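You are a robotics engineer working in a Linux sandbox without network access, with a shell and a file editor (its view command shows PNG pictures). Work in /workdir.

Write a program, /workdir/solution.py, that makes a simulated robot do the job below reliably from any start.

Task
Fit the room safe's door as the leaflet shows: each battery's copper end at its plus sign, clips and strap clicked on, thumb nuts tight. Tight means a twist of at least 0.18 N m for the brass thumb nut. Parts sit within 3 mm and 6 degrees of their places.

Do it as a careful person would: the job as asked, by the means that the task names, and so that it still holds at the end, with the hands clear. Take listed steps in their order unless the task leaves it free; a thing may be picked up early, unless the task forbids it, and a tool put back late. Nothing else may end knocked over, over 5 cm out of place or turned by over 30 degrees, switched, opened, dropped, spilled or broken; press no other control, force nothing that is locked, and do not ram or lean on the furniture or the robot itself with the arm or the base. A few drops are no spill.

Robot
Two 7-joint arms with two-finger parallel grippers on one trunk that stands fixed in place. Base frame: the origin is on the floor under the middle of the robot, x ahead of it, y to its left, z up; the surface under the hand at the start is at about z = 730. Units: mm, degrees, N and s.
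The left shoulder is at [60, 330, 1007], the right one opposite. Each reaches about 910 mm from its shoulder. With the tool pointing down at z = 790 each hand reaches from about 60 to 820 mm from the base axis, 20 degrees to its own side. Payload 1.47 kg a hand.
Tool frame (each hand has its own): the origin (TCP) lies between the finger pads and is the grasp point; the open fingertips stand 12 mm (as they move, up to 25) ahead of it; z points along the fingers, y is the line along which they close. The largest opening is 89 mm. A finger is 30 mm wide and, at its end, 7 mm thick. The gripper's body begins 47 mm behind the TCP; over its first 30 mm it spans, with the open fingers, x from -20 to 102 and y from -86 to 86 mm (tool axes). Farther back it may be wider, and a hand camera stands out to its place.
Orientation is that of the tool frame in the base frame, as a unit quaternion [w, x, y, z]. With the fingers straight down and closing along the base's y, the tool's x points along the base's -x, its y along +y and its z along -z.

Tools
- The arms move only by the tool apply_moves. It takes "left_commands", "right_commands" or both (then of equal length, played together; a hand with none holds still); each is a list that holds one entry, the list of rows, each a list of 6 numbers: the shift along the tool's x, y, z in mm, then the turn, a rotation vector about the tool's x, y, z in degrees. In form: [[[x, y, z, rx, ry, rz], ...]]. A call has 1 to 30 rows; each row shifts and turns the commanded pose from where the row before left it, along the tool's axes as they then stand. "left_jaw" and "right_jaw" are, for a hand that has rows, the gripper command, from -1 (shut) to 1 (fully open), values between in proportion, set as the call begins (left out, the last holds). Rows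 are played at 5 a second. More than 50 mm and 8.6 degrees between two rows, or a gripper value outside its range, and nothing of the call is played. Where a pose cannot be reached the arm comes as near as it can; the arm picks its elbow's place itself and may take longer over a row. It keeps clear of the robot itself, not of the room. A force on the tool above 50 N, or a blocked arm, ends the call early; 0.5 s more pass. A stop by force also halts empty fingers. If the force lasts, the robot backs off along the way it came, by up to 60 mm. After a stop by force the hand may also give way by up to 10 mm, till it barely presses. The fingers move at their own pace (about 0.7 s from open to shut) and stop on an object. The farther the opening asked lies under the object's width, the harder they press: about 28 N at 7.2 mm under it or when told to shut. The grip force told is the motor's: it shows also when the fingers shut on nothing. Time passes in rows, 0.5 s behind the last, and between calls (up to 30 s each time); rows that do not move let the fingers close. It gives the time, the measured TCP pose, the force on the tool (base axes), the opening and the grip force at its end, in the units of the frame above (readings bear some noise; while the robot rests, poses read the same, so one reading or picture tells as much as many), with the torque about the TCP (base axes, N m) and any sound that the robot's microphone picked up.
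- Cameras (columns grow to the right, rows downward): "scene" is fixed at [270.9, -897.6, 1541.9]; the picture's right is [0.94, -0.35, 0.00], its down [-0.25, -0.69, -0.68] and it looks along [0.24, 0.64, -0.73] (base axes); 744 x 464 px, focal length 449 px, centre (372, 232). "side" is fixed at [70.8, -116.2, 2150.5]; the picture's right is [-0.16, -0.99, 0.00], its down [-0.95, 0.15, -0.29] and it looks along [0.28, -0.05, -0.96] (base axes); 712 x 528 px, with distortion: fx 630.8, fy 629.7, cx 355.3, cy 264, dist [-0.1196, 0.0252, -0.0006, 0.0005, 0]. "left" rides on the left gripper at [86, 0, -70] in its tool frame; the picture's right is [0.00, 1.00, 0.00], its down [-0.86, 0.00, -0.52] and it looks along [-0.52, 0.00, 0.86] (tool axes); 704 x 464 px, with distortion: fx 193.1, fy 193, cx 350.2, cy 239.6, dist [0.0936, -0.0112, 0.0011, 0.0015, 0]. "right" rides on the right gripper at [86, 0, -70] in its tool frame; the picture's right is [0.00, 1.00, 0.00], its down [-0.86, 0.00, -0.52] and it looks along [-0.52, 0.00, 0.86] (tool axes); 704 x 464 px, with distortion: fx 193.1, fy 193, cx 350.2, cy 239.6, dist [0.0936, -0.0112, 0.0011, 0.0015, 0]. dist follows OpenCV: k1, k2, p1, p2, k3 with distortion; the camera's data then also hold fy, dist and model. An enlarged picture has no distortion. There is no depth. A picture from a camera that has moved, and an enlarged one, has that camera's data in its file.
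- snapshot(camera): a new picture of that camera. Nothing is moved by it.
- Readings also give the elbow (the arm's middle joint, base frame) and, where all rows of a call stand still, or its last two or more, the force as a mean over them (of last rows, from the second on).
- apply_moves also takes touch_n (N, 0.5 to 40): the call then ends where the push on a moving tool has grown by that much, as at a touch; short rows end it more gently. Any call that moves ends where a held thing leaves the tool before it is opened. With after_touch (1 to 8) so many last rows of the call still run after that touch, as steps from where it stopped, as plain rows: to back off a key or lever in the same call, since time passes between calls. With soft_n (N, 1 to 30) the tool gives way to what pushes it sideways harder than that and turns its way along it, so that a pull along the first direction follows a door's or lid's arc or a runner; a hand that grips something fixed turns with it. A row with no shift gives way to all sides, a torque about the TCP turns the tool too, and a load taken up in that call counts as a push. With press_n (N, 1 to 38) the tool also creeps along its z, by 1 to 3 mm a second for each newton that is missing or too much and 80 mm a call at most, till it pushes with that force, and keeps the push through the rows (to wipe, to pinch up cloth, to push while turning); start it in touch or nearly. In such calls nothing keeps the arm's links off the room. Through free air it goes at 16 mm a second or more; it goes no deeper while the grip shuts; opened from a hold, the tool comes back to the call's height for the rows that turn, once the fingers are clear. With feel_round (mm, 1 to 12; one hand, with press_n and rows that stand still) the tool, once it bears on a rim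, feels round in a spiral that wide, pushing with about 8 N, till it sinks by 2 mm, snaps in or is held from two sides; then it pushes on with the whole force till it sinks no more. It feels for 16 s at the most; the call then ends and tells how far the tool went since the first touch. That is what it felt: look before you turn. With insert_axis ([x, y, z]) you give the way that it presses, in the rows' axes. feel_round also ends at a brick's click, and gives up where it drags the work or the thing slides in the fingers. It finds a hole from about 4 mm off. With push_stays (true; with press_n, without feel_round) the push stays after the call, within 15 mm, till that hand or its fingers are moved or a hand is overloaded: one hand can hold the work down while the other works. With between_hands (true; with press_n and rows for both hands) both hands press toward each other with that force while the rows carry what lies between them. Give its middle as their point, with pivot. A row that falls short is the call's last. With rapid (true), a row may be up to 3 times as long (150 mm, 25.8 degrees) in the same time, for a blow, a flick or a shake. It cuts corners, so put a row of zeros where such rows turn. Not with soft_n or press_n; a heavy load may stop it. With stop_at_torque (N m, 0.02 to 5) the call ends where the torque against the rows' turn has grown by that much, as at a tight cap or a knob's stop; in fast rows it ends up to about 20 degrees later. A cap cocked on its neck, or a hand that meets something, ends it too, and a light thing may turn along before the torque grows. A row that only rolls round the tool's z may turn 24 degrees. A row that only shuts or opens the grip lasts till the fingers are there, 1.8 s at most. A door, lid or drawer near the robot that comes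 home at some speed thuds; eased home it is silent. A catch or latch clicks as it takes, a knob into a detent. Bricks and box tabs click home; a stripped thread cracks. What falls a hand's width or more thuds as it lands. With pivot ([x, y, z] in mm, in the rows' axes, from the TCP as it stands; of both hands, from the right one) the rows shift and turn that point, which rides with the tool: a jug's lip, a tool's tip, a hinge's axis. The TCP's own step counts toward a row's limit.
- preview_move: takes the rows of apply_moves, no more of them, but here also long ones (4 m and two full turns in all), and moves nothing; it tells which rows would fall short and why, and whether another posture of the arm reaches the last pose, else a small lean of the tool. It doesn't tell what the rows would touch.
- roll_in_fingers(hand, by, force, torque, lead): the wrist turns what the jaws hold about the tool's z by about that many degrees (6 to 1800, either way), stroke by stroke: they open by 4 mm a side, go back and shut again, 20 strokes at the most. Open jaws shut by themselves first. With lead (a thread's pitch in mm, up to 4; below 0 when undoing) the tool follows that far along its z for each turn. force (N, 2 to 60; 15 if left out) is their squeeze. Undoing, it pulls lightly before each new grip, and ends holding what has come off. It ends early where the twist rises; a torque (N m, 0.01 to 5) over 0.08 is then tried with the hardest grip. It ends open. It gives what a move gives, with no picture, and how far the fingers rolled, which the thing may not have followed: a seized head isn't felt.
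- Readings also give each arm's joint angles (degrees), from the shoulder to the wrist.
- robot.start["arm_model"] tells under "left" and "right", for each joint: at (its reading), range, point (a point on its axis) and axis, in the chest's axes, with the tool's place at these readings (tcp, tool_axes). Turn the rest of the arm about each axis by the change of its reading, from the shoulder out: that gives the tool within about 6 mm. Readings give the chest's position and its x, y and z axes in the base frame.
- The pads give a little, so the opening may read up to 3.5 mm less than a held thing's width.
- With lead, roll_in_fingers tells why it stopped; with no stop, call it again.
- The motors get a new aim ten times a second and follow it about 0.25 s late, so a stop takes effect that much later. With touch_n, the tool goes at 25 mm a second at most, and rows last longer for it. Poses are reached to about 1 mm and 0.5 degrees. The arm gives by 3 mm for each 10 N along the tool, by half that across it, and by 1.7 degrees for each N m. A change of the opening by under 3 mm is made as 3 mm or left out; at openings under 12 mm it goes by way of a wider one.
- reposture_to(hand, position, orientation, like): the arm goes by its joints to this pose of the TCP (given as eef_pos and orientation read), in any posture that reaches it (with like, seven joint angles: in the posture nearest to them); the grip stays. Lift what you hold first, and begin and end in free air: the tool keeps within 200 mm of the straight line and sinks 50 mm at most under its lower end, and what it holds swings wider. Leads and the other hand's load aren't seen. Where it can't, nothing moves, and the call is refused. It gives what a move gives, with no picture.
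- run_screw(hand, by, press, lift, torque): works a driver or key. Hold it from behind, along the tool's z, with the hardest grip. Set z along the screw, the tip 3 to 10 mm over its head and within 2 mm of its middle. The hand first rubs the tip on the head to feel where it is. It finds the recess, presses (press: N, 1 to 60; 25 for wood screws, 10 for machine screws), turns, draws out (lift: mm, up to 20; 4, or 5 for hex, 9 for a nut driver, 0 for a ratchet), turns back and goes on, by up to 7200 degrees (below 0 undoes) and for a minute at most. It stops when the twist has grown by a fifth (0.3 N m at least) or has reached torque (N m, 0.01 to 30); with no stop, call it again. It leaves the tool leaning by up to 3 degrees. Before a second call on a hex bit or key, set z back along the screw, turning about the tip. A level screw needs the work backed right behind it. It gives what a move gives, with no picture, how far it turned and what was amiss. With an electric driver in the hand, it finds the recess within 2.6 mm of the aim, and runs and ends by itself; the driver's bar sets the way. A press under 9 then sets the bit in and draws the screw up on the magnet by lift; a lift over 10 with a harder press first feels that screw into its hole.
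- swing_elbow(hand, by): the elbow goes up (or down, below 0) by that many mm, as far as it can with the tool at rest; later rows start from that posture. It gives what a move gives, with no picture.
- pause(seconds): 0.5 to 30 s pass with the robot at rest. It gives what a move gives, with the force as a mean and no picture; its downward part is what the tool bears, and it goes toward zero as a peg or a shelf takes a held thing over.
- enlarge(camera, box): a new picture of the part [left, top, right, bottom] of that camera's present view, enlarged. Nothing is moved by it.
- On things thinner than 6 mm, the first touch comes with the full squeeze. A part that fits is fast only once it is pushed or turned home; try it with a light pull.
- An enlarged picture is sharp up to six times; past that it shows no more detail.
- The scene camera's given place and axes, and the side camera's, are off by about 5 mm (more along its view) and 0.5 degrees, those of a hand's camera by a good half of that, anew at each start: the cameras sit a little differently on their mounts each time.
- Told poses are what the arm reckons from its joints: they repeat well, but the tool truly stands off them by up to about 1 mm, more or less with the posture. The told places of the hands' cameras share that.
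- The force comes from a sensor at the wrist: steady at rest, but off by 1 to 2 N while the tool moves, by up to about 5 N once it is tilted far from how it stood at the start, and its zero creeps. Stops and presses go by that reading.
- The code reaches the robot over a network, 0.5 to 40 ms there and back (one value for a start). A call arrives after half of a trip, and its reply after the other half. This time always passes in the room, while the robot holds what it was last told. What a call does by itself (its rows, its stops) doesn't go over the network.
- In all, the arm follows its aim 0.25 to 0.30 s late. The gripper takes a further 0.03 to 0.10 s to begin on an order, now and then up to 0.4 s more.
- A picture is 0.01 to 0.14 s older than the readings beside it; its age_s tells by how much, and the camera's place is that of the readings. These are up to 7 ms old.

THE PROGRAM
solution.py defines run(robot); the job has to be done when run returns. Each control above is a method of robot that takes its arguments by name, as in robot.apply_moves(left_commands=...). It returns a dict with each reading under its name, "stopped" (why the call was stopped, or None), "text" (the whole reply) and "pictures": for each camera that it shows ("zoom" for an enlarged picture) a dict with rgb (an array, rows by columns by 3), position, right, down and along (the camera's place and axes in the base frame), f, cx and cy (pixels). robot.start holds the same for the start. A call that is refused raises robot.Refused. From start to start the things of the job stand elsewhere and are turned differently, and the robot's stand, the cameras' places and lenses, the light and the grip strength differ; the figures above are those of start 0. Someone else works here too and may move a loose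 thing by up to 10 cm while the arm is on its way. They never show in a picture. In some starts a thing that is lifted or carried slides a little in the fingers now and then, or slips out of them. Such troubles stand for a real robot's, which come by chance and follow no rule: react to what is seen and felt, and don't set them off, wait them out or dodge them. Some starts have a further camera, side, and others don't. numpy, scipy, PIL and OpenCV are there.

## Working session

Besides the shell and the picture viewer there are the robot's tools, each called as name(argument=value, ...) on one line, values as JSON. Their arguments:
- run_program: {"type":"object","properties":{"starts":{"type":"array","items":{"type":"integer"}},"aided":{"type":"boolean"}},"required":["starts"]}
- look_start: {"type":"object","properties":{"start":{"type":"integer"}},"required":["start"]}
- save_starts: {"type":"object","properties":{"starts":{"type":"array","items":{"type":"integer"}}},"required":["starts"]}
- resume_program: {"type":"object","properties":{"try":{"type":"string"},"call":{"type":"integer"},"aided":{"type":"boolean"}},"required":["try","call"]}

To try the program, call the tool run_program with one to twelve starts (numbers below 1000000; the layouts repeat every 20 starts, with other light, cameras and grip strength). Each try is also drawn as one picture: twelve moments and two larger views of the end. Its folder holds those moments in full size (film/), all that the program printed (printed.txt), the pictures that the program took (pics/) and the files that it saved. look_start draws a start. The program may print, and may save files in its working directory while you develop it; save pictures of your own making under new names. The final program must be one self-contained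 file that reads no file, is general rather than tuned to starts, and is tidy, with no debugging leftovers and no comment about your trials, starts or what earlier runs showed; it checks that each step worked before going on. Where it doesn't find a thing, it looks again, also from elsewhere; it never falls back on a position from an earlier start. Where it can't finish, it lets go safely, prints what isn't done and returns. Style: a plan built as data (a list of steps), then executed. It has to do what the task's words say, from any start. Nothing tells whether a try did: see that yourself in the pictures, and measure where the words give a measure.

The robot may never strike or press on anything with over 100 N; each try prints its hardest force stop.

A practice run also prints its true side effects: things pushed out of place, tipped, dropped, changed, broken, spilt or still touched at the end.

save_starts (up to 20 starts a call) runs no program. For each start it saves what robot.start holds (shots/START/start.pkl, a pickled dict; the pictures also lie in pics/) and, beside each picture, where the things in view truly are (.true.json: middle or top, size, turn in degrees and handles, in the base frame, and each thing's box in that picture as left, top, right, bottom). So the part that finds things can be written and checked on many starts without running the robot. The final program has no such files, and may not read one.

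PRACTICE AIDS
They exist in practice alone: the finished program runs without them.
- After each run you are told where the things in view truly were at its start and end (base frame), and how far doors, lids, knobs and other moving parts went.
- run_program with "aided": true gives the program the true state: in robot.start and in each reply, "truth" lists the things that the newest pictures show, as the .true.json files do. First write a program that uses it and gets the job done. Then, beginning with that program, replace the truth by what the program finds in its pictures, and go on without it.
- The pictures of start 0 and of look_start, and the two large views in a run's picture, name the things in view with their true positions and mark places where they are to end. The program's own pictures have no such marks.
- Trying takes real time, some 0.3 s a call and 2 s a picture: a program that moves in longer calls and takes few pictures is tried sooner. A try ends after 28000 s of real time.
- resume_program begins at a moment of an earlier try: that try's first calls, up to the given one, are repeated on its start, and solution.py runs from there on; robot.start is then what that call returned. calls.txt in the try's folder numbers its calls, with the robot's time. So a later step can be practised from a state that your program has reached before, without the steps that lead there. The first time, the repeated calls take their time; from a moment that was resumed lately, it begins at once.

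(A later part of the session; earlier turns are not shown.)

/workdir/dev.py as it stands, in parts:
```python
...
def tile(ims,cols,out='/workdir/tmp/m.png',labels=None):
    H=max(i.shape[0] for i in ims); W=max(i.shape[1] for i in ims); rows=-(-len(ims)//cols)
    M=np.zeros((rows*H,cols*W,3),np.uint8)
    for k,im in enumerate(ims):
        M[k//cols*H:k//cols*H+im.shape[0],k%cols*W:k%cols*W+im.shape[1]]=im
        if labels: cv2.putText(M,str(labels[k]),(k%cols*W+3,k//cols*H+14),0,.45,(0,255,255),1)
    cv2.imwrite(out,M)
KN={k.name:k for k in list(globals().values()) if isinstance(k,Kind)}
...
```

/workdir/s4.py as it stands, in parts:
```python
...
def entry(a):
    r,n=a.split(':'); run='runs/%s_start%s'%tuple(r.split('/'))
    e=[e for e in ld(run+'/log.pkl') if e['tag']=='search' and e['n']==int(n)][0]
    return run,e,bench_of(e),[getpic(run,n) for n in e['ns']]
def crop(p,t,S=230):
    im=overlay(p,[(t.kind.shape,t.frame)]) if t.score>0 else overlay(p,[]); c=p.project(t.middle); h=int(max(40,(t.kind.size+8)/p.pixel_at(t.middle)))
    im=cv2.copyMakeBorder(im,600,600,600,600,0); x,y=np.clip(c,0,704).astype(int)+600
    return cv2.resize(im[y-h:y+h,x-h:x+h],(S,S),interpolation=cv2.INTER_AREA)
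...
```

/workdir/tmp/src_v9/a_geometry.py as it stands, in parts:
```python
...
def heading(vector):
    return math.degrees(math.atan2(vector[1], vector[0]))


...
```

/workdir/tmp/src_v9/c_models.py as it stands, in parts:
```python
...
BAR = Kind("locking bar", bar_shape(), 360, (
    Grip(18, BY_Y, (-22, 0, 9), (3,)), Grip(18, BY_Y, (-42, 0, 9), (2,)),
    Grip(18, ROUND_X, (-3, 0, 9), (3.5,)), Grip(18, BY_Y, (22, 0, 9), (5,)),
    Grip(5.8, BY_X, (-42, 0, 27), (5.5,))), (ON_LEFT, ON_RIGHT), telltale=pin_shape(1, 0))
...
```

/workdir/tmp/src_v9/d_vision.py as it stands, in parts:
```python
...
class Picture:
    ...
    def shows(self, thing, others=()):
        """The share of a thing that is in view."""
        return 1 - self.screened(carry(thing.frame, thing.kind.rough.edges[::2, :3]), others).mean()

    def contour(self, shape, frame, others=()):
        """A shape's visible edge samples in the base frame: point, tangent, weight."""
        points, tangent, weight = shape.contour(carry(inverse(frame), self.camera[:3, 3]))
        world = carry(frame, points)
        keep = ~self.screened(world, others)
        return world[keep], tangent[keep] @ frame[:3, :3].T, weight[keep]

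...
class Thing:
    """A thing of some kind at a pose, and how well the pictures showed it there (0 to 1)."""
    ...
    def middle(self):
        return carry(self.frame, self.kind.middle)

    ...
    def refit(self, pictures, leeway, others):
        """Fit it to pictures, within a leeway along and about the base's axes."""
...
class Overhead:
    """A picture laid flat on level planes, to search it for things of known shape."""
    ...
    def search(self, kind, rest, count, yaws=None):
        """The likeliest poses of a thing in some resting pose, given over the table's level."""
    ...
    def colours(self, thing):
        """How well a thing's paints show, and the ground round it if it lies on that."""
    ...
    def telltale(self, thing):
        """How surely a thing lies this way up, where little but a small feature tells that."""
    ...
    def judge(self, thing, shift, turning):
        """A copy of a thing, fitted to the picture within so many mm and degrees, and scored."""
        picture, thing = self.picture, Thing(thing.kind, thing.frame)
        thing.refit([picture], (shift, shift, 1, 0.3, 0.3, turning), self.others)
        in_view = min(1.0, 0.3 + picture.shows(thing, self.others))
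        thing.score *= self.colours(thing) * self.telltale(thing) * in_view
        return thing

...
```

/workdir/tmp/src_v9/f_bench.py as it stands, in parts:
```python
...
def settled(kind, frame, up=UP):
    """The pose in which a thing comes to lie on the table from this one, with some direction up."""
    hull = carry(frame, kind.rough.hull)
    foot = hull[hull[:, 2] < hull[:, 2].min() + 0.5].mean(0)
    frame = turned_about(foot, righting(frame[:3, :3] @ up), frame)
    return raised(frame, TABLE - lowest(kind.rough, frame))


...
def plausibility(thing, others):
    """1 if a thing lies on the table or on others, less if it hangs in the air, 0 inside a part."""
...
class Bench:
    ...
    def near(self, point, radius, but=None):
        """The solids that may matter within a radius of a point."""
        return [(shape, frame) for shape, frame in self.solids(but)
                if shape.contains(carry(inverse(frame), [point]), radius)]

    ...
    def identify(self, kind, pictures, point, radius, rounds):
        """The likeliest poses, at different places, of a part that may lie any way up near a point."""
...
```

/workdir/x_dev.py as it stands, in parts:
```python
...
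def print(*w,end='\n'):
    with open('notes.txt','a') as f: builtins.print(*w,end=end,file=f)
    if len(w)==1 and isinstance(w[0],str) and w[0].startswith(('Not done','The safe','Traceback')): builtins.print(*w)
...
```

```bash
cd /workdir && sed -n '/tilt 90/,/direct/p' runs/023_start0/notes.txt | head -14 | cut -c1-210; echo; sed -n '/FOUND locking bar 0.51/,/direct/p' runs/023_start1/notes.txt | grep -v "^ *\[p[0-9]*\]  *\[p[0-9]*\] *$" | cut -c1-230 | head -40; echo; sed -n '/FOUND locking bar 0.63/,/direct/p' runs/023_start3/notes.txt | cut -c1-230 | head -20
```

```text
FOUND locking bar 0.64 [ 399.13 -385.89  739.33] tilt 90
 ferry right 5.8 90 14 141.2 [ 414.54 -384.82  733.08] 20.0 pick 0.0 put 70.0
  [p42]  see locking bar 0.64 [-0.51  0.18  0.3 ] [0.   0.12 0.02]
  grip 5.8 14 6.1 26.7 [-0.6, -0.5, -0.1] [-23.3, -3.2, 17.2, 163.8, 2.7, 19.3, -98.2]
  [p43]  held 0.88 moved [-0.18  0.36 -0.96] [1.03 0.26 0.36]
  [p44]  load 0.02 0.03 0.03 0 [-0.  0.  0.] [-0.  0.  0.] 6.1
  unwind [-69.1, 37.6, 88.6, 101.8, 141.7, -79.7, -153.0] [173.0, -479.0, 1238.1] [437.4, -398.0, 990.7]
  [p45]  [p46]  identify locking bar [(0.64, array([ 434., -429.,  745.]), 0), (0.34, array([ 429., -426.,  739.]), 90), (0.33, array([ 440., -432.,  739.]), 90)]
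  [p47]  [p48]  [p49]  identify locking bar [(0.74, array([ 434., -430.,  745.]), 0), (0.35, array([ 434., -430.,  733.]), 179), (0.25, array([ 434., -429.,  745.]), 11)]
FOUND locking bar 0.74 [ 434.06 -429.95  745.29] tilt 0
 direct right 18 0 14 4.3 [640.63 -77.95 738.28] 0.0 pick 0.0 put 0.0
FOUND clip 0.75 [ 539.48 -633.65  738.41] tilt 90
 ferry right 33.6 70 14 80.8 [ 533.33 -628.59  731.98] 15.0 pick 20.0 put 55.0
  [p76]  see clip 0.83 [ 0.1  -0.24  0.07] [-0.57  0.   -0.  ]

FOUND locking bar 0.51 [ 340.89 -370.14  738.59] tilt 90
 ferry right 5.8 90 14 139.1 [ 333.7  -371.89  733.08] 20.0 pick 0.0 put 70.0
  [p20]  see locking bar 0.67 [ 0.06  0.15 -0.33] [0.   0.04 0.02]
  grip 5.8 14 6.0 27.2 [-0.1, 0.3, -0.3] [-44.5, -1.9, 29.5, 162.1, 2.1, 19.6, 118.3]
  [p21]  held 0.88 moved [-0.23  0.48 -0.08] [0.14 0.27 0.05]
  [p22]  load 0.02 0.02 0.04 0 [ 0. -0.  0.] [ 0. -0. -0.] 6.0
  [p23]  [p24]  identify locking bar [(0.67, array([ 316., -406.,  745.]), 0), (0.38, array([ 316., -412.,  738.]), 90), (0.37, array([ 316., -400.,  739.]), 90)]
  [p25]  [p26]  [p27]  identify locking bar [(0.29, array([ 291., -400.,  739.]), 90), (0.25, array([ 291., -412.,  738.]), 90), (0.23, array([ 282., -400.,  739.]), 90)]
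  [p28]  [p29]  [p30]  [p31]  [p32]  [p33]survey [('door', array([ 436., -167.]), 0.7), ('leaflet', array([ 756., -221.]), 0.73), ('battery rack', array([525.,  53.]), 0.67), ('strap', array([501., 156.]), 0.96), ('yoke', array([ 
  [p34]  [p35]  [p36]  identify locking bar [(0.31, array([ 298., -400.,  738.]), 90), (0.31, array([ 291., -400.,  739.]), 90), (0.27, array([ 300., -412.,  739.]), 90)]
  [p37]  [p38]  identify locking bar [(0.44, array([520., -89., 746.]), 130), (0.38, array([526., -89., 747.]), 77), (0.37, array([ 568., -149.,  755.]), 85)]
  [p39]  [p40]  [p41]  identify locking bar [(0.29, array([531., -85., 749.]), 91), (0.24, array([526., -85., 750.]), 73), (0.23, array([533., -84., 751.]), 59)]
  [p42]  [p43]  [p44]  identify locking bar [(0.35, array([ 586., -136.,  750.]), 169), (0.29, array([ 588., -134.,  752.]), 166), (0.29, array([ 580., -133.,  754.]), 170)]
  [p45]  [p46]  identify locking bar [(0.23, array([ 347., -102.,  757.]), 163), (0.22, array([ 347., -100.,  758.]), 140), (0.22, array([ 361., -115.,  765.]), 40)]
FOUND locking bar 0.35 [ 585.88 -136.45  749.58] tilt 169
 ferry right 18 110 14 153.0 [ 393.89 -315.7   773.88] 55.0 pick 59.0 put 55.0
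  [p47]  see locking bar 0.3 [-0.43  1.18  0.07] [ 0.95  0.27 -1.18]
first locking bar: the locking bar isn't where it was
STEP first locking bar 435.3
  [p48]  [p49]  identify locking bar [(0.43, array([ 568., -134.,  749.]), 88), (0.42, array([ 576., -144.,  765.]), 5), (0.42, array([ 568., -133.,  749.]), 90)]
  [p50]  [p51]  [p52]  identify locking bar [(0.25, array([ 572., -138.,  749.]), 174), (0.25, array([ 573., -139.,  749.]), 175), (0.22, array([ 573., -143.,  749.]), 175)]
  [p53]  [p54]  [p55]  identify locking bar [(0.26, array([ 568., -152.,  752.]), 89), (0.26, array([ 568., -152.,  755.]), 90), (0.24, array([ 568., -146.,  754.]), 101)]
  [p56]  [p57]  [p58]  [p59]  [p60]  [p61]survey [('door', array([ 436., -166.]), 0.7), ('leaflet', array([ 756., -221.]), 0.74), ('battery rack', array([525.,  53.]), 0.67), ('strap', array([501., 156.]), 0.96), ('yoke', array([ 
  [p62]  [p63]  [p64]  identify locking bar [(0.28, array([ 291., -400.,  739.]), 90), (0.27, array([ 299., -413.,  739.]), 90), (0.27, array([ 299., -400.,  739.]), 90)]
  [p65]  [p66]  identify locking bar [(0.4, array([ 566., -143.,  751.]), 87), (0.39, array([ 566., -142.,  753.]), 69), (0.39, array([ 566., -136.,  751.]), 86)]
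  [p67]  [p68]  [p69]  identify locking bar [(0.26, array([ 568., -149.,  747.]), 86), (0.26, array([ 568., -150.,  744.]), 90), (0.24, array([ 567., -140.,  749.]), 104)]
  [p70]  [p71]  [p72]  identify locking bar [(0.28, array([534., -85., 748.]), 92), (0.24, array([533., -95., 752.]), 89), (0.24, array([537., -84., 748.]), 82)]
  [p73]  [p74]  identify locking bar [(0.21, array([ 360., -101.,  753.]), 167), (0.2, array([ 360., -103.,  753.]), 177), (0.2, array([ 360., -106.,  754.]), 150)]
FOUND locking bar 0.28 [ 290.93 -399.92  738.96] tilt 90
 ferry right 5.8 100 14 191.6 [ 306.81 -410.2   734.5 ] 30.0 pick 10.0 put 70.0
  [p75]  see locking bar 0.34 [-3.35 -0.02 -0.13] [-0.    0.69  0.  ]
first locking bar: the locking bar isn't where it was
STEP first locking bar 750.6
  [p76]  [p77]  identify locking bar [(0.66, array([ 315., -406.,  745.]), 0), (0.36, array([ 315., -400.,  738.]), 90), (0.29, array([ 315., -406.,  732.]), 177)]
  [p78]  [p79]  [p80]  identify locking bar [(0.29, array([ 291., -400.,  739.]), 90), (0.23, array([ 292., -412.,  739.]), 90), (0.23, array([ 281., -399.,  738.]), 90)]
  [p81]  [p82]  [p83]  [p84]  [p85]  [p86]survey [('door', array([ 437., -167.]), 0.7), ('leaflet', array([ 756., -221.]), 0.73), ('battery rack', array([525.,  53.]), 0.67), ('strap', array([501., 156.]), 0.96), ('yoke', array([ 
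  [p87]  [p88]  [p89]  identify locking bar [(0.27, array([ 291., -401.,  740.]), 90), (0.23, array([ 291., -412.,  739.]), 90), (0.2, array([ 300., -401.,  740.]), 90)]
  [p90]  [p91]  identify locking bar [(0.4, array([ 566., -134.,  750.]), 85), (0.39, array([ 566., -141.,  749.]), 87), (0.39, array([522., -88., 746.]), 78)]
  [p92]  [p93]  [p94]  identify locking bar [(0.33, array([ 566., -143.,  756.]), 93), (0.31, array([ 567., -146.,  756.]), 90), (0.26, array([ 566., -139.,  755.]), 107)]
  [p95]  [p96]  [p97]  identify locking bar [(0.29, array([526., -85., 747.]), 92), (0.28, array([526., -85., 749.]), 79), (0.27, array([521., -85., 747.]), 98)]

FOUND locking bar 0.63 [ 321.79 -495.89  739.33] tilt 90
 ferry right 5.8 90 14 140.5 [ 317.14 -488.95  733.08] 20.0 pick 0.0 put 70.0
  [p20]  see locking bar 0.61 [-0.35  0.18  0.1 ] [0.01 0.08 0.03]
  grip 5.8 14 5.9 24.4 [-0.3, 0.2, 0.6] [-28.8, -8.1, 1.8, 169.2, 0.9, 18.8, -79.3]
  [p21]  held 0.84 moved [-0.24  0.14 -0.45] [0.51 0.18 0.27]
first locking bar: there is no free way
STEP first locking bar 152.0
  [p22]  load 0.07 0.08 0.07 0 [-0.  0.  0.] [0. 0. 0.] 5.9
  [p23]  [p24]  gone clip [ 354.19 -635.25  737.82] [0.025359087, 0.09364593]
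  identify locking bar [(0.67, array([ 374., -594.,  752.]), 8), (0.49, array([ 369., -592.,  744.]), 116), (0.4, array([ 368., -592.,  746.]), 91)]
  [p25]  [p26]  [p27]  identify locking bar [(0.62, array([ 374., -594.,  752.]), 8), (0.27, array([ 373., -595.,  741.]), 172), (0.17, array([ 372., -595.,  740.]), 168)]
FOUND locking bar 0.62 [ 373.6  -593.96  751.88] tilt 8
 direct right 18 0 14 8.7 [ 491.73 -378.37  739.27] 0.0 pick 8.0 put 0.0
```

```bash
cd /workdir && cat s1.py s4.py | head -70; python s1.py 3 0.6 023/1:22,23,24,25,26,27; grep -A14 "TUMBLE circuit" runs/023_start2/notes.txt | cut -c1-220
```

```text
from dev import *
# show raw pictures: cols scale RUN/START:n,n,n ...
cols=int(sys.argv[1]); k=float(sys.argv[2])
ims=[];lab=[]
for a in sys.argv[3:]:
    r,ns=a.split(':'); run='runs/%s_start%s'%tuple(r.split('/'))
    for n in ns.split(','):
        p=getpic(run,int(n)); ims.append(cv2.resize(overlay(p,[]),None,fx=k,fy=k,interpolation=cv2.INTER_AREA)); lab.append(r+' p'+n)
tile(ims,cols,labels=lab)
from dev import *
import time
STEPS={s.name:s for s in PLAN}
def bench_of(e):
    B=Bench(Counter(s.kind for s in PLAN))
    for n,f in e['things']:
        t=Thing(KN[n],f.copy())
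        if n=='door': B.door=t
        elif n=='leaflet': B.leaflet=t
        elif n=='battery rack': B.rack=t
        else: B.loose.append(t)
    for n,f in e['fitted']: B.fitted[STEPS[n]]=Thing(STEPS[n].kind,f.copy())
    return B
def entry(a):
    r,n=a.split(':'); run='runs/%s_start%s'%tuple(r.split('/'))
    e=[e for e in ld(run+'/log.pkl') if e['tag']=='search' and e['n']==int(n)][0]
    return run,e,bench_of(e),[getpic(run,n) for n in e['ns']]
def crop(p,t,S=230):
    im=overlay(p,[(t.kind.shape,t.frame)]) if t.score>0 else overlay(p,[]); c=p.project(t.middle); h=int(max(40,(t.kind.size+8)/p.pixel_at(t.middle)))
    im=cv2.copyMakeBorder(im,600,600,600,600,0); x,y=np.clip(c,0,704).astype(int)+600
    return cv2.resize(im[y-h:y+h,x-h:x+h],(S,S),interpolation=cv2.INTER_AREA)
NEAR='016/3:16,27,58,64,71,77,84,110,121,185,211,279,336,371,390,401,425,439 016/6:29,45,58,67,78,149,214,225,241 016/1:16,47,73,107 016/2:21,53,79,90 017/1:91 017/5:50'
WIDE='016/3:14,25,56,62,69,75,82,108,119,183,209,277,334,369,388,399,423,437 016/6:27,43,56,65,76,147,212,223,239 016/1:14,45,71,105 016/2:19,51,77,88 017/1:89'
def expand(s): return [a.split(':')[0]+':'+n for a in s.split() for n in a.split(':')[1].split(',')]
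if __name__=='__main__':
    L=expand({'near':NEAR,'wide':WIDE}.get(sys.argv[1],' '.join(sys.argv[1:])))
    from multiprocessing import Pool
    def one(a):
        import io,contextlib
        run,e,B,P=entry(a); kind=KN[e['kind']]; t0=time.process_time(); out=io.StringIO()
        with contextlib.redirect_stdout(out): t=B.identify(kind,P,e['frame'][:3,3],e['radius'],3 if e['radius']<50 else 1)
        t=t[0] if t else Thing(kind,e['frame'])
        return a,'%s %.0fs %s'%(a,time.process_time()-t0,out.getvalue().strip().replace('array','').replace('identify','')),[crop(p,t,175) for p in P[:2]],'%s %.2f t%d'%(a[1:],t.score,t.tilt),t.frame
    ims=[];lab=[];res={}
    with Pool(2) as pool:
        for a,txt,im,l,f in pool.imap(one,L): print(txt[:170],flush=True); ims.append(np.hstack(im)); lab.append(l); res[a]=f
    tile(ims,4,labels=lab); pickle.dump(res,open('tmp/s4.pkl','wb'))
TUMBLE circuit board left 16 50 tilt 85.0 drop 0
  [p59]  see circuit board 0.74 [ 1.39  0.88 -0.37] [0.   0.04 0.05]
  grip 16 14 16.0 23.7 [-1.2, 0.1, 0.7] [84.9, 18.2, -53.6, 151.8, -128.0, 27.8, 174.8]
  [p60]  held 0.93 moved [ 0.36 -1.06 -1.25] [-0.1   0.21 -0.25]
  [p61]  load 0.84 0.85 0.93 0 [ 0. -0.  0.] [ 0. -0. -0.] 16.0
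  [p62]  [p63]  identify circuit board [(0.12, array([548.,  70., 752.]), 178), (0.11, array([541.,  57., 748.]), 150), (0.1, array([534.,  66., 746.]), 173)]
  [p64]  [p65]  [p66]  [p67]  [p68]  [p69]survey [('door', array([ 467., -218.]), 0.73), ('leaflet', array([ 808., -217.]), 0.84), ('battery rack', array([569.,  50.]), 0.72), ('gear bridge', array([ 535., -535.]), 0.92)
  [p70]  [p71]  identify circuit board [(0.08, array([ 544., -203.,  770.]), 175), (0.07, array([ 544., -204.,  771.]), 174), (0.07, array([ 545., -203.,  769.]), 180)]
  [p72]  [p73]  gone clip [ 337.12 -564.83  737.47] [0.21715814]
  identify circuit board [(0.09, array([ 401., -305.,  771.]), 15), (0.08, array([ 401., -302.,  769.]), 13), (0.07, array([ 516., -343.,  765.]), 151)]
  [p74]  [p75]  [p76]  [p77]  [p78]  [p79]  [p80]survey [('door', array([ 467., -218.]), 0.73), ('leaflet', array([ 808., -217.]), 0.84), ('battery rack', array([569.,  50.]), 0.72), ('gear bridge', array([ 535., -535.])
  [p81]  [p82]  identify circuit board [(0.08, array([ 544., -204.,  771.]), 175), (0.07, array([ 544., -203.,  770.]), 175), (0.07, array([ 476., -110.,  754.]), 179)]
  [p83]  [p84]  identify circuit board [(0.11, array([ 398., -299.,  751.]), 154), (0.09, array([ 399., -297.,  746.]), 151), (0.08, array([ 518., -345.,  753.]), 179)]
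circuit board: no circuit board is to be found
STEP circuit board 653.4
```

View /workdir/tmp/m.png

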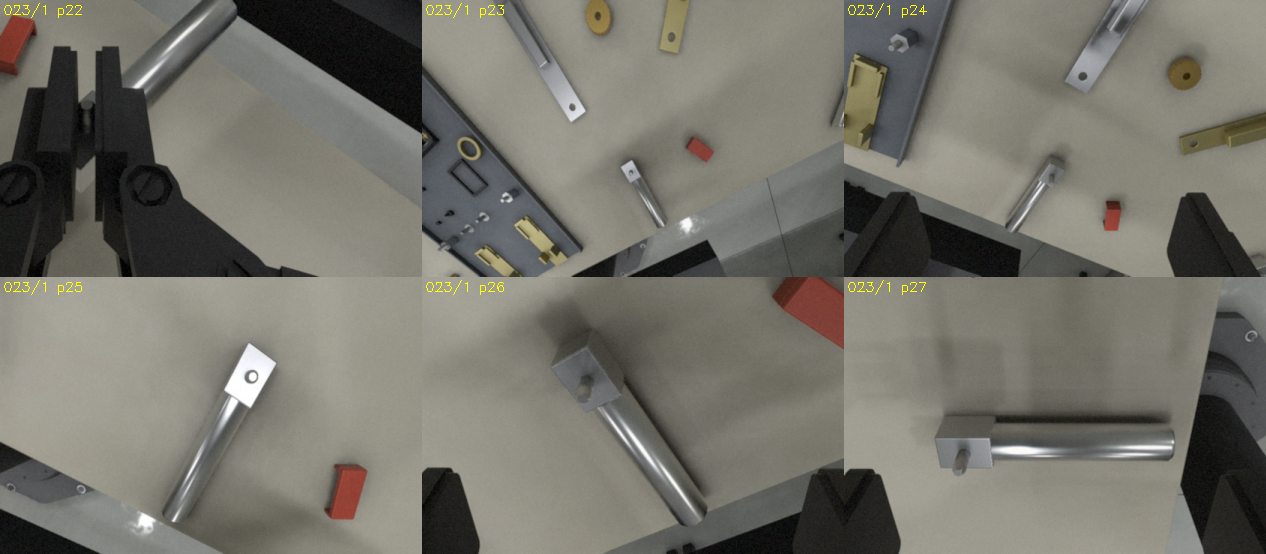

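```bash
cd /workdir && sed -n '/^class Overhead/,$p' src/d_vision.py; python s1.py 3 0.6 023/2:61,62,63,65,64,74
```

```text
class Overhead:
    """A picture laid flat on level planes, to search it for things of known shape."""

    def __init__(self, picture, cell, others=(), point=None, radius=550):
        self.picture, self.cell, self.others = picture, cell, others
        point = picture.camera[:3, 3] if point is None else point
        size = np.array(picture.rgb.shape[1::-1])
        corners = np.array([picture.on_table(pixel) for pixel in rectangle(size / 2, size)])
        low = np.maximum(corners.min(0), point - radius)[:2]
        high = np.minimum(corners.max(0), point + radius)[:2]
        self.grid = np.dstack(np.meshgrid(*(np.arange(a, b, cell) for a, b in zip(low, high))))
        blur = 0.4 * cell / picture.pixel_at(picture.on_table(size / 2))
        self.smooth = cv2.GaussianBlur(picture.rgb, (0, 0), max(blur, 0.5))
        self.tint = tint(picture)
        self.border = 110
        self.planes, self.layers = {}, {}

    def plane(self, level):
        """At one height: the edges, the tints and what is out of view."""
        points = np.dstack([self.grid, np.full(self.grid.shape[:2], TABLE + level)])
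        pixels, coarse = self.picture.project(points), points[::3, ::3]
        hidden = self.picture.screened(coarse.reshape(-1, 3), self.others).reshape(coarse.shape[:2])
        hidden = cv2.dilate(cv2.resize(hidden.astype(np.uint8), points.shape[1::-1]), None) > 0
        return edge_tensor(sample(self.smooth, pixels), 0.5), sample(self.tint, pixels), hidden

    def layer(self, level, feature):
        """How well a paint, or an edge whose normal has some heading, shows at one height."""
        if level not in self.planes:
            self.planes[level] = self.plane(level)
        tensor, tints, hidden = self.planes[level]
        if isinstance(feature, str):
            strength = likeness(tints, feature)
        else:
            slope = slope_across(tensor, *bearing(feature)[:2]) ** 2
            strength = slope / (slope + 0.03 ** 2)
        strength = (cv2.blur(strength, (3, 3)) + cv2.dilate(strength, None)) / 2
        strength[hidden] = 0.2
        return np.pad((strength * 250).astype(np.uint8), self.border, constant_values=50)

    def mean(self, points, features):
        """The mean showing of features at points, with the points' origin in each cell."""
        rows, columns = self.grid.shape[:2]
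        total = np.zeros((rows, columns), np.uint16)
        cells = np.round(points / self.cell / (1, 1, 2)).astype(int) + (self.border, self.border, 0)
        for (x, y, z), feature in zip(cells.tolist(), features):
            if (z, feature) not in self.layers:
                self.layers[z, feature] = self.layer(z * 2 * self.cell, feature)
            total += self.layers[z, feature][y:y + rows, x:x + columns]
        return total * np.float32(1 / 250 / len(points))

    def search(self, kind, rest, count, yaws=None):
        """The likeliest poses of a thing in some resting pose, given over the table's level."""
        points, tangent = kind.rough.top_view(rest, 70)
        normals = np.degrees(np.arctan2(tangent[:, 1], tangent[:, 0])) + 90
        paints = [(paint, carry(rest, spots)) for paint, spots in kind.rough.paints.items()]
        if lowest(kind.rough, rest) < 1 and kind.grips:
            paints.append(("ground", Thing(kind, rest).surround(12) - UP * TABLE))
        period = kind.period if abs(rest[2, 2]) > 0.99 else 360
        step = math.degrees(2 * self.cell / np.linalg.norm(points[:, :2], axis=1).max())
        best, best_yaw = np.zeros(self.grid.shape[:2], np.float32), np.zeros(self.grid.shape[:2])
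        for yaw in np.arange(*(yaws or (0, period if period > 90 else step)), step):
            turned = flat(0, 0, 0, yaw)
            merit = self.mean(carry(turned, points), np.round((normals + yaw) / 22.5) % 8 * 22.5) ** 2
            for paint, spots in paints:
                merit *= 0.2 + 0.8 * self.mean(carry(turned, spots), [paint] * len(spots))
            best_yaw[merit > best] = yaw
            np.maximum(best, merit, out=best)
        found = []
        for _ in range(count):
            _, merit, _, (x, y) = cv2.minMaxLoc(best)
            found.append(Thing(kind, flat(*self.grid[y, x], TABLE, best_yaw[y, x]) @ rest, merit))
            cv2.circle(best, (x, y), 4, 0, -1)
        return found

    def colours(self, thing):
        """How well a thing's paints show, and the ground round it if it lies on that."""
        shape, frame = thing.solid
        eye, merit = carry(inverse(frame), self.picture.camera[:3, 3]), 1.0
        paints = [(paint, carry(frame, spots)) for paint, spots in shape.paints.items()]
        if not thing.perched:
            paints.append(("ground", thing.surround(12)))
        for paint, spots in paints:
            local = carry(inverse(frame), spots)
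            in_view = ~self.picture.screened(spots, self.others)
            shown = spots[in_view & ~shape.hides(local + unit(eye - local) * 6, eye, 0)]
            if len(shown):
                tints = sample(self.tint, self.picture.project(shown))
                merit *= min(1.0, 0.2 + likeness(tints, paint).mean())
            else:
                merit *= 0.85 if in_view.any() and len(shape.paints) > 2 else 0.5
        return merit

    def telltale(self, thing):
        """How surely a thing lies this way up, where little but a small feature tells that."""
        picture, feature = self.picture, thing.kind.telltale
        if feature is None or picture.pixel_at(thing.middle) > 0.8:
            return 1.0
        if len(picture.contour(feature, thing.frame, self.others)[0]) < 12:
            return 0.75
        return min(1.0, 0.3 + 2 * fit(feature, thing.frame, [picture], (1, 1, 1, 0.3, 0.3, 1), self.others)[1])

    def judge(self, thing, shift, turning):
        """A copy of a thing, fitted to the picture within so many mm and degrees, and scored."""
        picture, thing = self.picture, Thing(thing.kind, thing.frame)
        thing.refit([picture], (shift, shift, 1, 0.3, 0.3, turning), self.others)
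        in_view = min(1.0, 0.3 + picture.shows(thing, self.others))
        thing.score *= self.colours(thing) * self.telltale(thing) * in_view
        return thing

    def recognise(self, kind, rest=np.eye(4), count=6, yaws=None):
        """Search for a kind of thing; gives what may be one, each fitted and scored."""
        return [self.judge(thing, 2 * self.cell, 10 / self.cell)
                for thing in self.search(kind, rest, count, yaws) if thing.score > 0.1]
```

View /workdir/tmp/m.png

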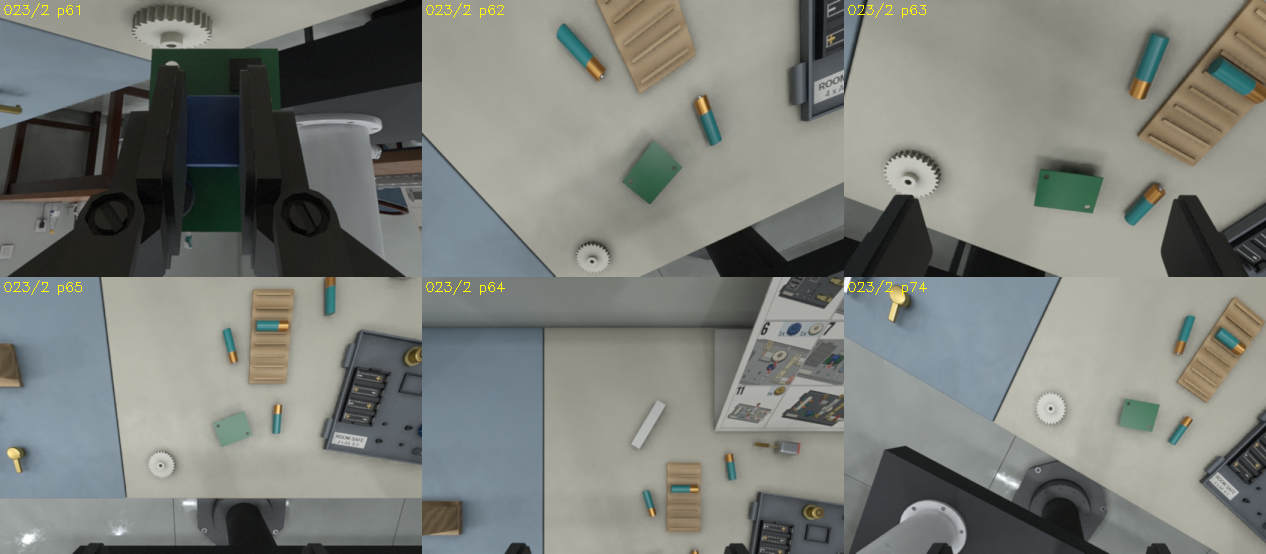

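```bash
cd /workdir && sed -n '/^class Thing/,/^class Overhead/p' src/d_vision.py | head -70; cat > t32.py <<'E'
from s4 import *
# terms of the score for a pose found from a guess: RUN/START:n x y rest
def terms(a,xy,ri):
    run,e,B,P=entry(a); kind=KN[e['kind']]; pt=np.array([*xy,742.]); others=B.near(pt,170)
    O=[Overhead(p,1.5,others,pt,35) for p in P]
    for o in O:
      for s in o.search(kind,kind.rests[ri],1):
        t=Thing(kind,s.frame)
        for sh in (1,.3): t.refit(P,np.array((6,6,6,16,16,12))*sh,others)
        shown,usual=(sum(p.contour(kind.shape,*how)[2].sum() for p in P) for how in ((t.frame,others),(settled(kind,t.frame),)))
        print(a,'seed',round(s.score,3),s.frame[:3,3].round(),'fit',round(t.score,2),t.middle.round(),round(t.tilt),'col',[round(float(q.colours(t)),2) for q in O],'tell',[round(q.telltale(t),2) for q in O],'shows',[round(float(p.shows(t,others)),2) for p in P],'ratio %.2f'%(shown/usual),'pl',plausibility(t,others))
    return e
if __name__=='__main__':
    e=terms('023/1:25',(316,-406),0); print(e['frame'][:3,3],e['radius'])
    terms('023/2:62',(432,111),1)
E
OMP_NUM_THREADS=1 python t32.py
```

```text
class Thing:
    """A thing of some kind at a pose, and how well the pictures showed it there (0 to 1)."""
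    kind: Kind
    frame: np.ndarray
    score: float = 0.0

    @property
    def solid(self):
        return self.kind.rough, self.frame

    @property
    def middle(self):
        return carry(self.frame, self.kind.middle)

    @property
    def tilt(self):
        return float(slant(self.frame[:3, 2]))

    @property
    def perched(self):
        """Whether it lies on something rather than flat on the table."""
        return lowest(*self.solid) > TABLE + 2.5

    def refit(self, pictures, leeway, others):
        """Fit it to pictures, within a leeway along and about the base's axes."""
        kind, start, leeway = self.kind, self.frame, np.array(leeway, float)
        leeway[5] *= kind.period > 90 or abs(self.frame[2, 2]) < 0.99
        self.frame, self.score = fit(kind.rough, self.frame, pictures, leeway, others, pose(self.middle))
        if kind.rough is not kind.shape and pictures[0].pixel_at(self.middle) < 0.45:
            rest = (min(leeway[2], 1.5), *leeway[3:5] / 2, kind.period / 2)
            self.frame, self.score = max((fit(kind.shape, frame, pictures, (*shift, *rest), others)
                                          for frame, shift in ((self.frame, (1, 1)), (start, leeway[:2]))),
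                                         key=lambda result: result[1])
        roll = round(heading((self.frame[2, 2], -self.frame[2, 1])) / kind.roll) * kind.roll
        self.frame = self.frame @ turned_about(kind.middle, (roll, 0, 0), np.eye(4))

    def surround(self, gap):
        """Points on the table, so far outside its footprint."""
        hull = carry(self.frame, self.kind.rough.hull)
        outward = np.array([bearing(angle) for angle in range(0, 360, 15)])
        points = hull[(hull @ outward.T).argmax(0)] + outward * gap
        points = np.vstack([points, (points + np.roll(points, 1, 0))[::3] / 2])
        return np.c_[points[:, :2], np.full(len(points), TABLE)]


class Evidence:
    """The edges that pictures show near a shape's contour, linear in a twist about a pivot."""

    def __init__(self, shape, frame, pivot, pictures, others, reach):
        rows, offsets, strengths, weights, pixels = [], [], [], [], []
        for picture in pictures:
            points, tangent, weight = picture.contour(shape, frame, others)
            if len(points) < 8:
                continue
            pixel = picture.pixel_at(points)
            sideways, offset, strength = picture.edges_near(points, tangent, reach + 3 * pixel)
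            rows.append(twist_rows(points, sideways, pivot))
            offsets.append(offset), strengths.append(strength), weights.append(weight)
            pixels.append(np.full(len(points), pixel))
        self.found = bool(rows)
        if rows:
            self.rows, self.offsets, self.strengths, self.pixel, weight = map(
                np.concatenate, (rows, offsets, strengths, pixels, weights))
            self.weight = weight / weight.sum()

    def scores(self, twists, spread, most=250):
        """For each twist, the share of the contour that then lies on edges."""
        some = slice(None, None, 1 + len(self.rows) // most)
        moved = (twists @ self.rows[some].T).astype(np.float32)
        width = np.maximum(self.pixel[some], spread).astype(np.float32)
023/1:25 seed 0.095 [ 290. -411.  730.] fit 0.32 [ 291. -408.  742.] 5 col [1.0, 0.75, 0.49] tell [0.31, 0.37, 0.49] shows [1.0, 0.93, 0.99] ratio 1.00 pl 0.5
023/1:25 seed 0.116 [ 287. -405.  730.] fit 0.35 [ 291. -406.  745.] 2 col [0.96, 0.95, 0.6] tell [0.31, 0.75, 0.6] shows [0.99, 0.88, 0.98] ratio 0.99 pl 1.0
023/1:25 seed 0.105 [ 290. -405.  730.] fit 0.35 [ 291. -406.  745.] 1 col [0.96, 0.98, 0.6] tell [0.32, 0.75, 0.59] shows [0.99, 0.88, 0.98] ratio 0.99 pl 1.0
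[ 315.72 -406.    742.  ] 20
023/2:62 seed 0.006 [442. 102. 748.] fit 0.41 [441. 107. 740.] 178 col [0.18, 0.13] tell [1.0, 1.0] shows [1.0, 1.0] ratio 0.51 pl 1.0
023/2:62 seed 0.007 [440.  98. 748.] fit 0.41 [441. 107. 740.] 178 col [0.18, 0.13] tell [1.0, 1.0] shows [1.0, 1.0] ratio 0.50 pl 1.0
```

```bash
cd /workdir && cat > t33.py <<'E'
from s4 import *
run,e,B,P=entry('023/1:23'); kind=BAR
t=B.identify(kind,P,e['frame'][:3,3],e['radius'],1)[0]; print(t.middle,heading(t.frame[:3,0]))
run,e,B,P=entry('023/1:25'); pt=e['frame'][:3,3]; others=B.near(pt,170)
O=[Overhead(p,1.5,others,pt,35) for p in P]
for o in O:
    print([(s.middle.round(),round(heading(s.frame[:3,0])),round(s.score,3)) for s in o.search(kind,kind.rests[0],2)], o.grid[0,0],o.grid[-1,-1])
    j=o.judge(t,2,2); print('judge',j.score,o.colours(j),o.telltale(j),j.middle)
tile([crop(p,t,330) for p in P],3)
E
OMP_NUM_THREADS=1 python t33.py
```

```text
  identify locking bar [(0.67, array([ 316., -406.,  745.]), 0), (0.38, array([ 316., -412.,  738.]), 90), (0.37, array([ 316., -400.,  739.]), 90)]
[ 315.72 -406.    744.71] -179.9908906872059
[(array([ 290., -411.,  745.]), 0, 0.095), (array([ 302., -411.,  745.]), 0, 0.085)] [ 280.72 -441.  ] [ 349.72 -372.  ]
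judge 0.5175833618635738 1.0 1.0 [ 315.07 -406.99  744.55]
[(array([ 287., -405.,  745.]), 0, 0.114), (array([ 288., -411.,  745.]), 6, 0.107)] [ 280.72 -441.  ] [ 349.72 -372.  ]
judge 0.5105135065246895 1.0 0.9567810101861023 [ 315.31 -405.84  744.56]
[(array([ 290., -405.,  745.]), -2, 0.106), (array([ 306., -406.,  745.]), 0, 0.1)] [ 280.72 -441.  ] [ 349.72 -372.  ]
judge 0.7524547319470812 1.0 1.0 [ 315.79 -405.89  744.87]
```

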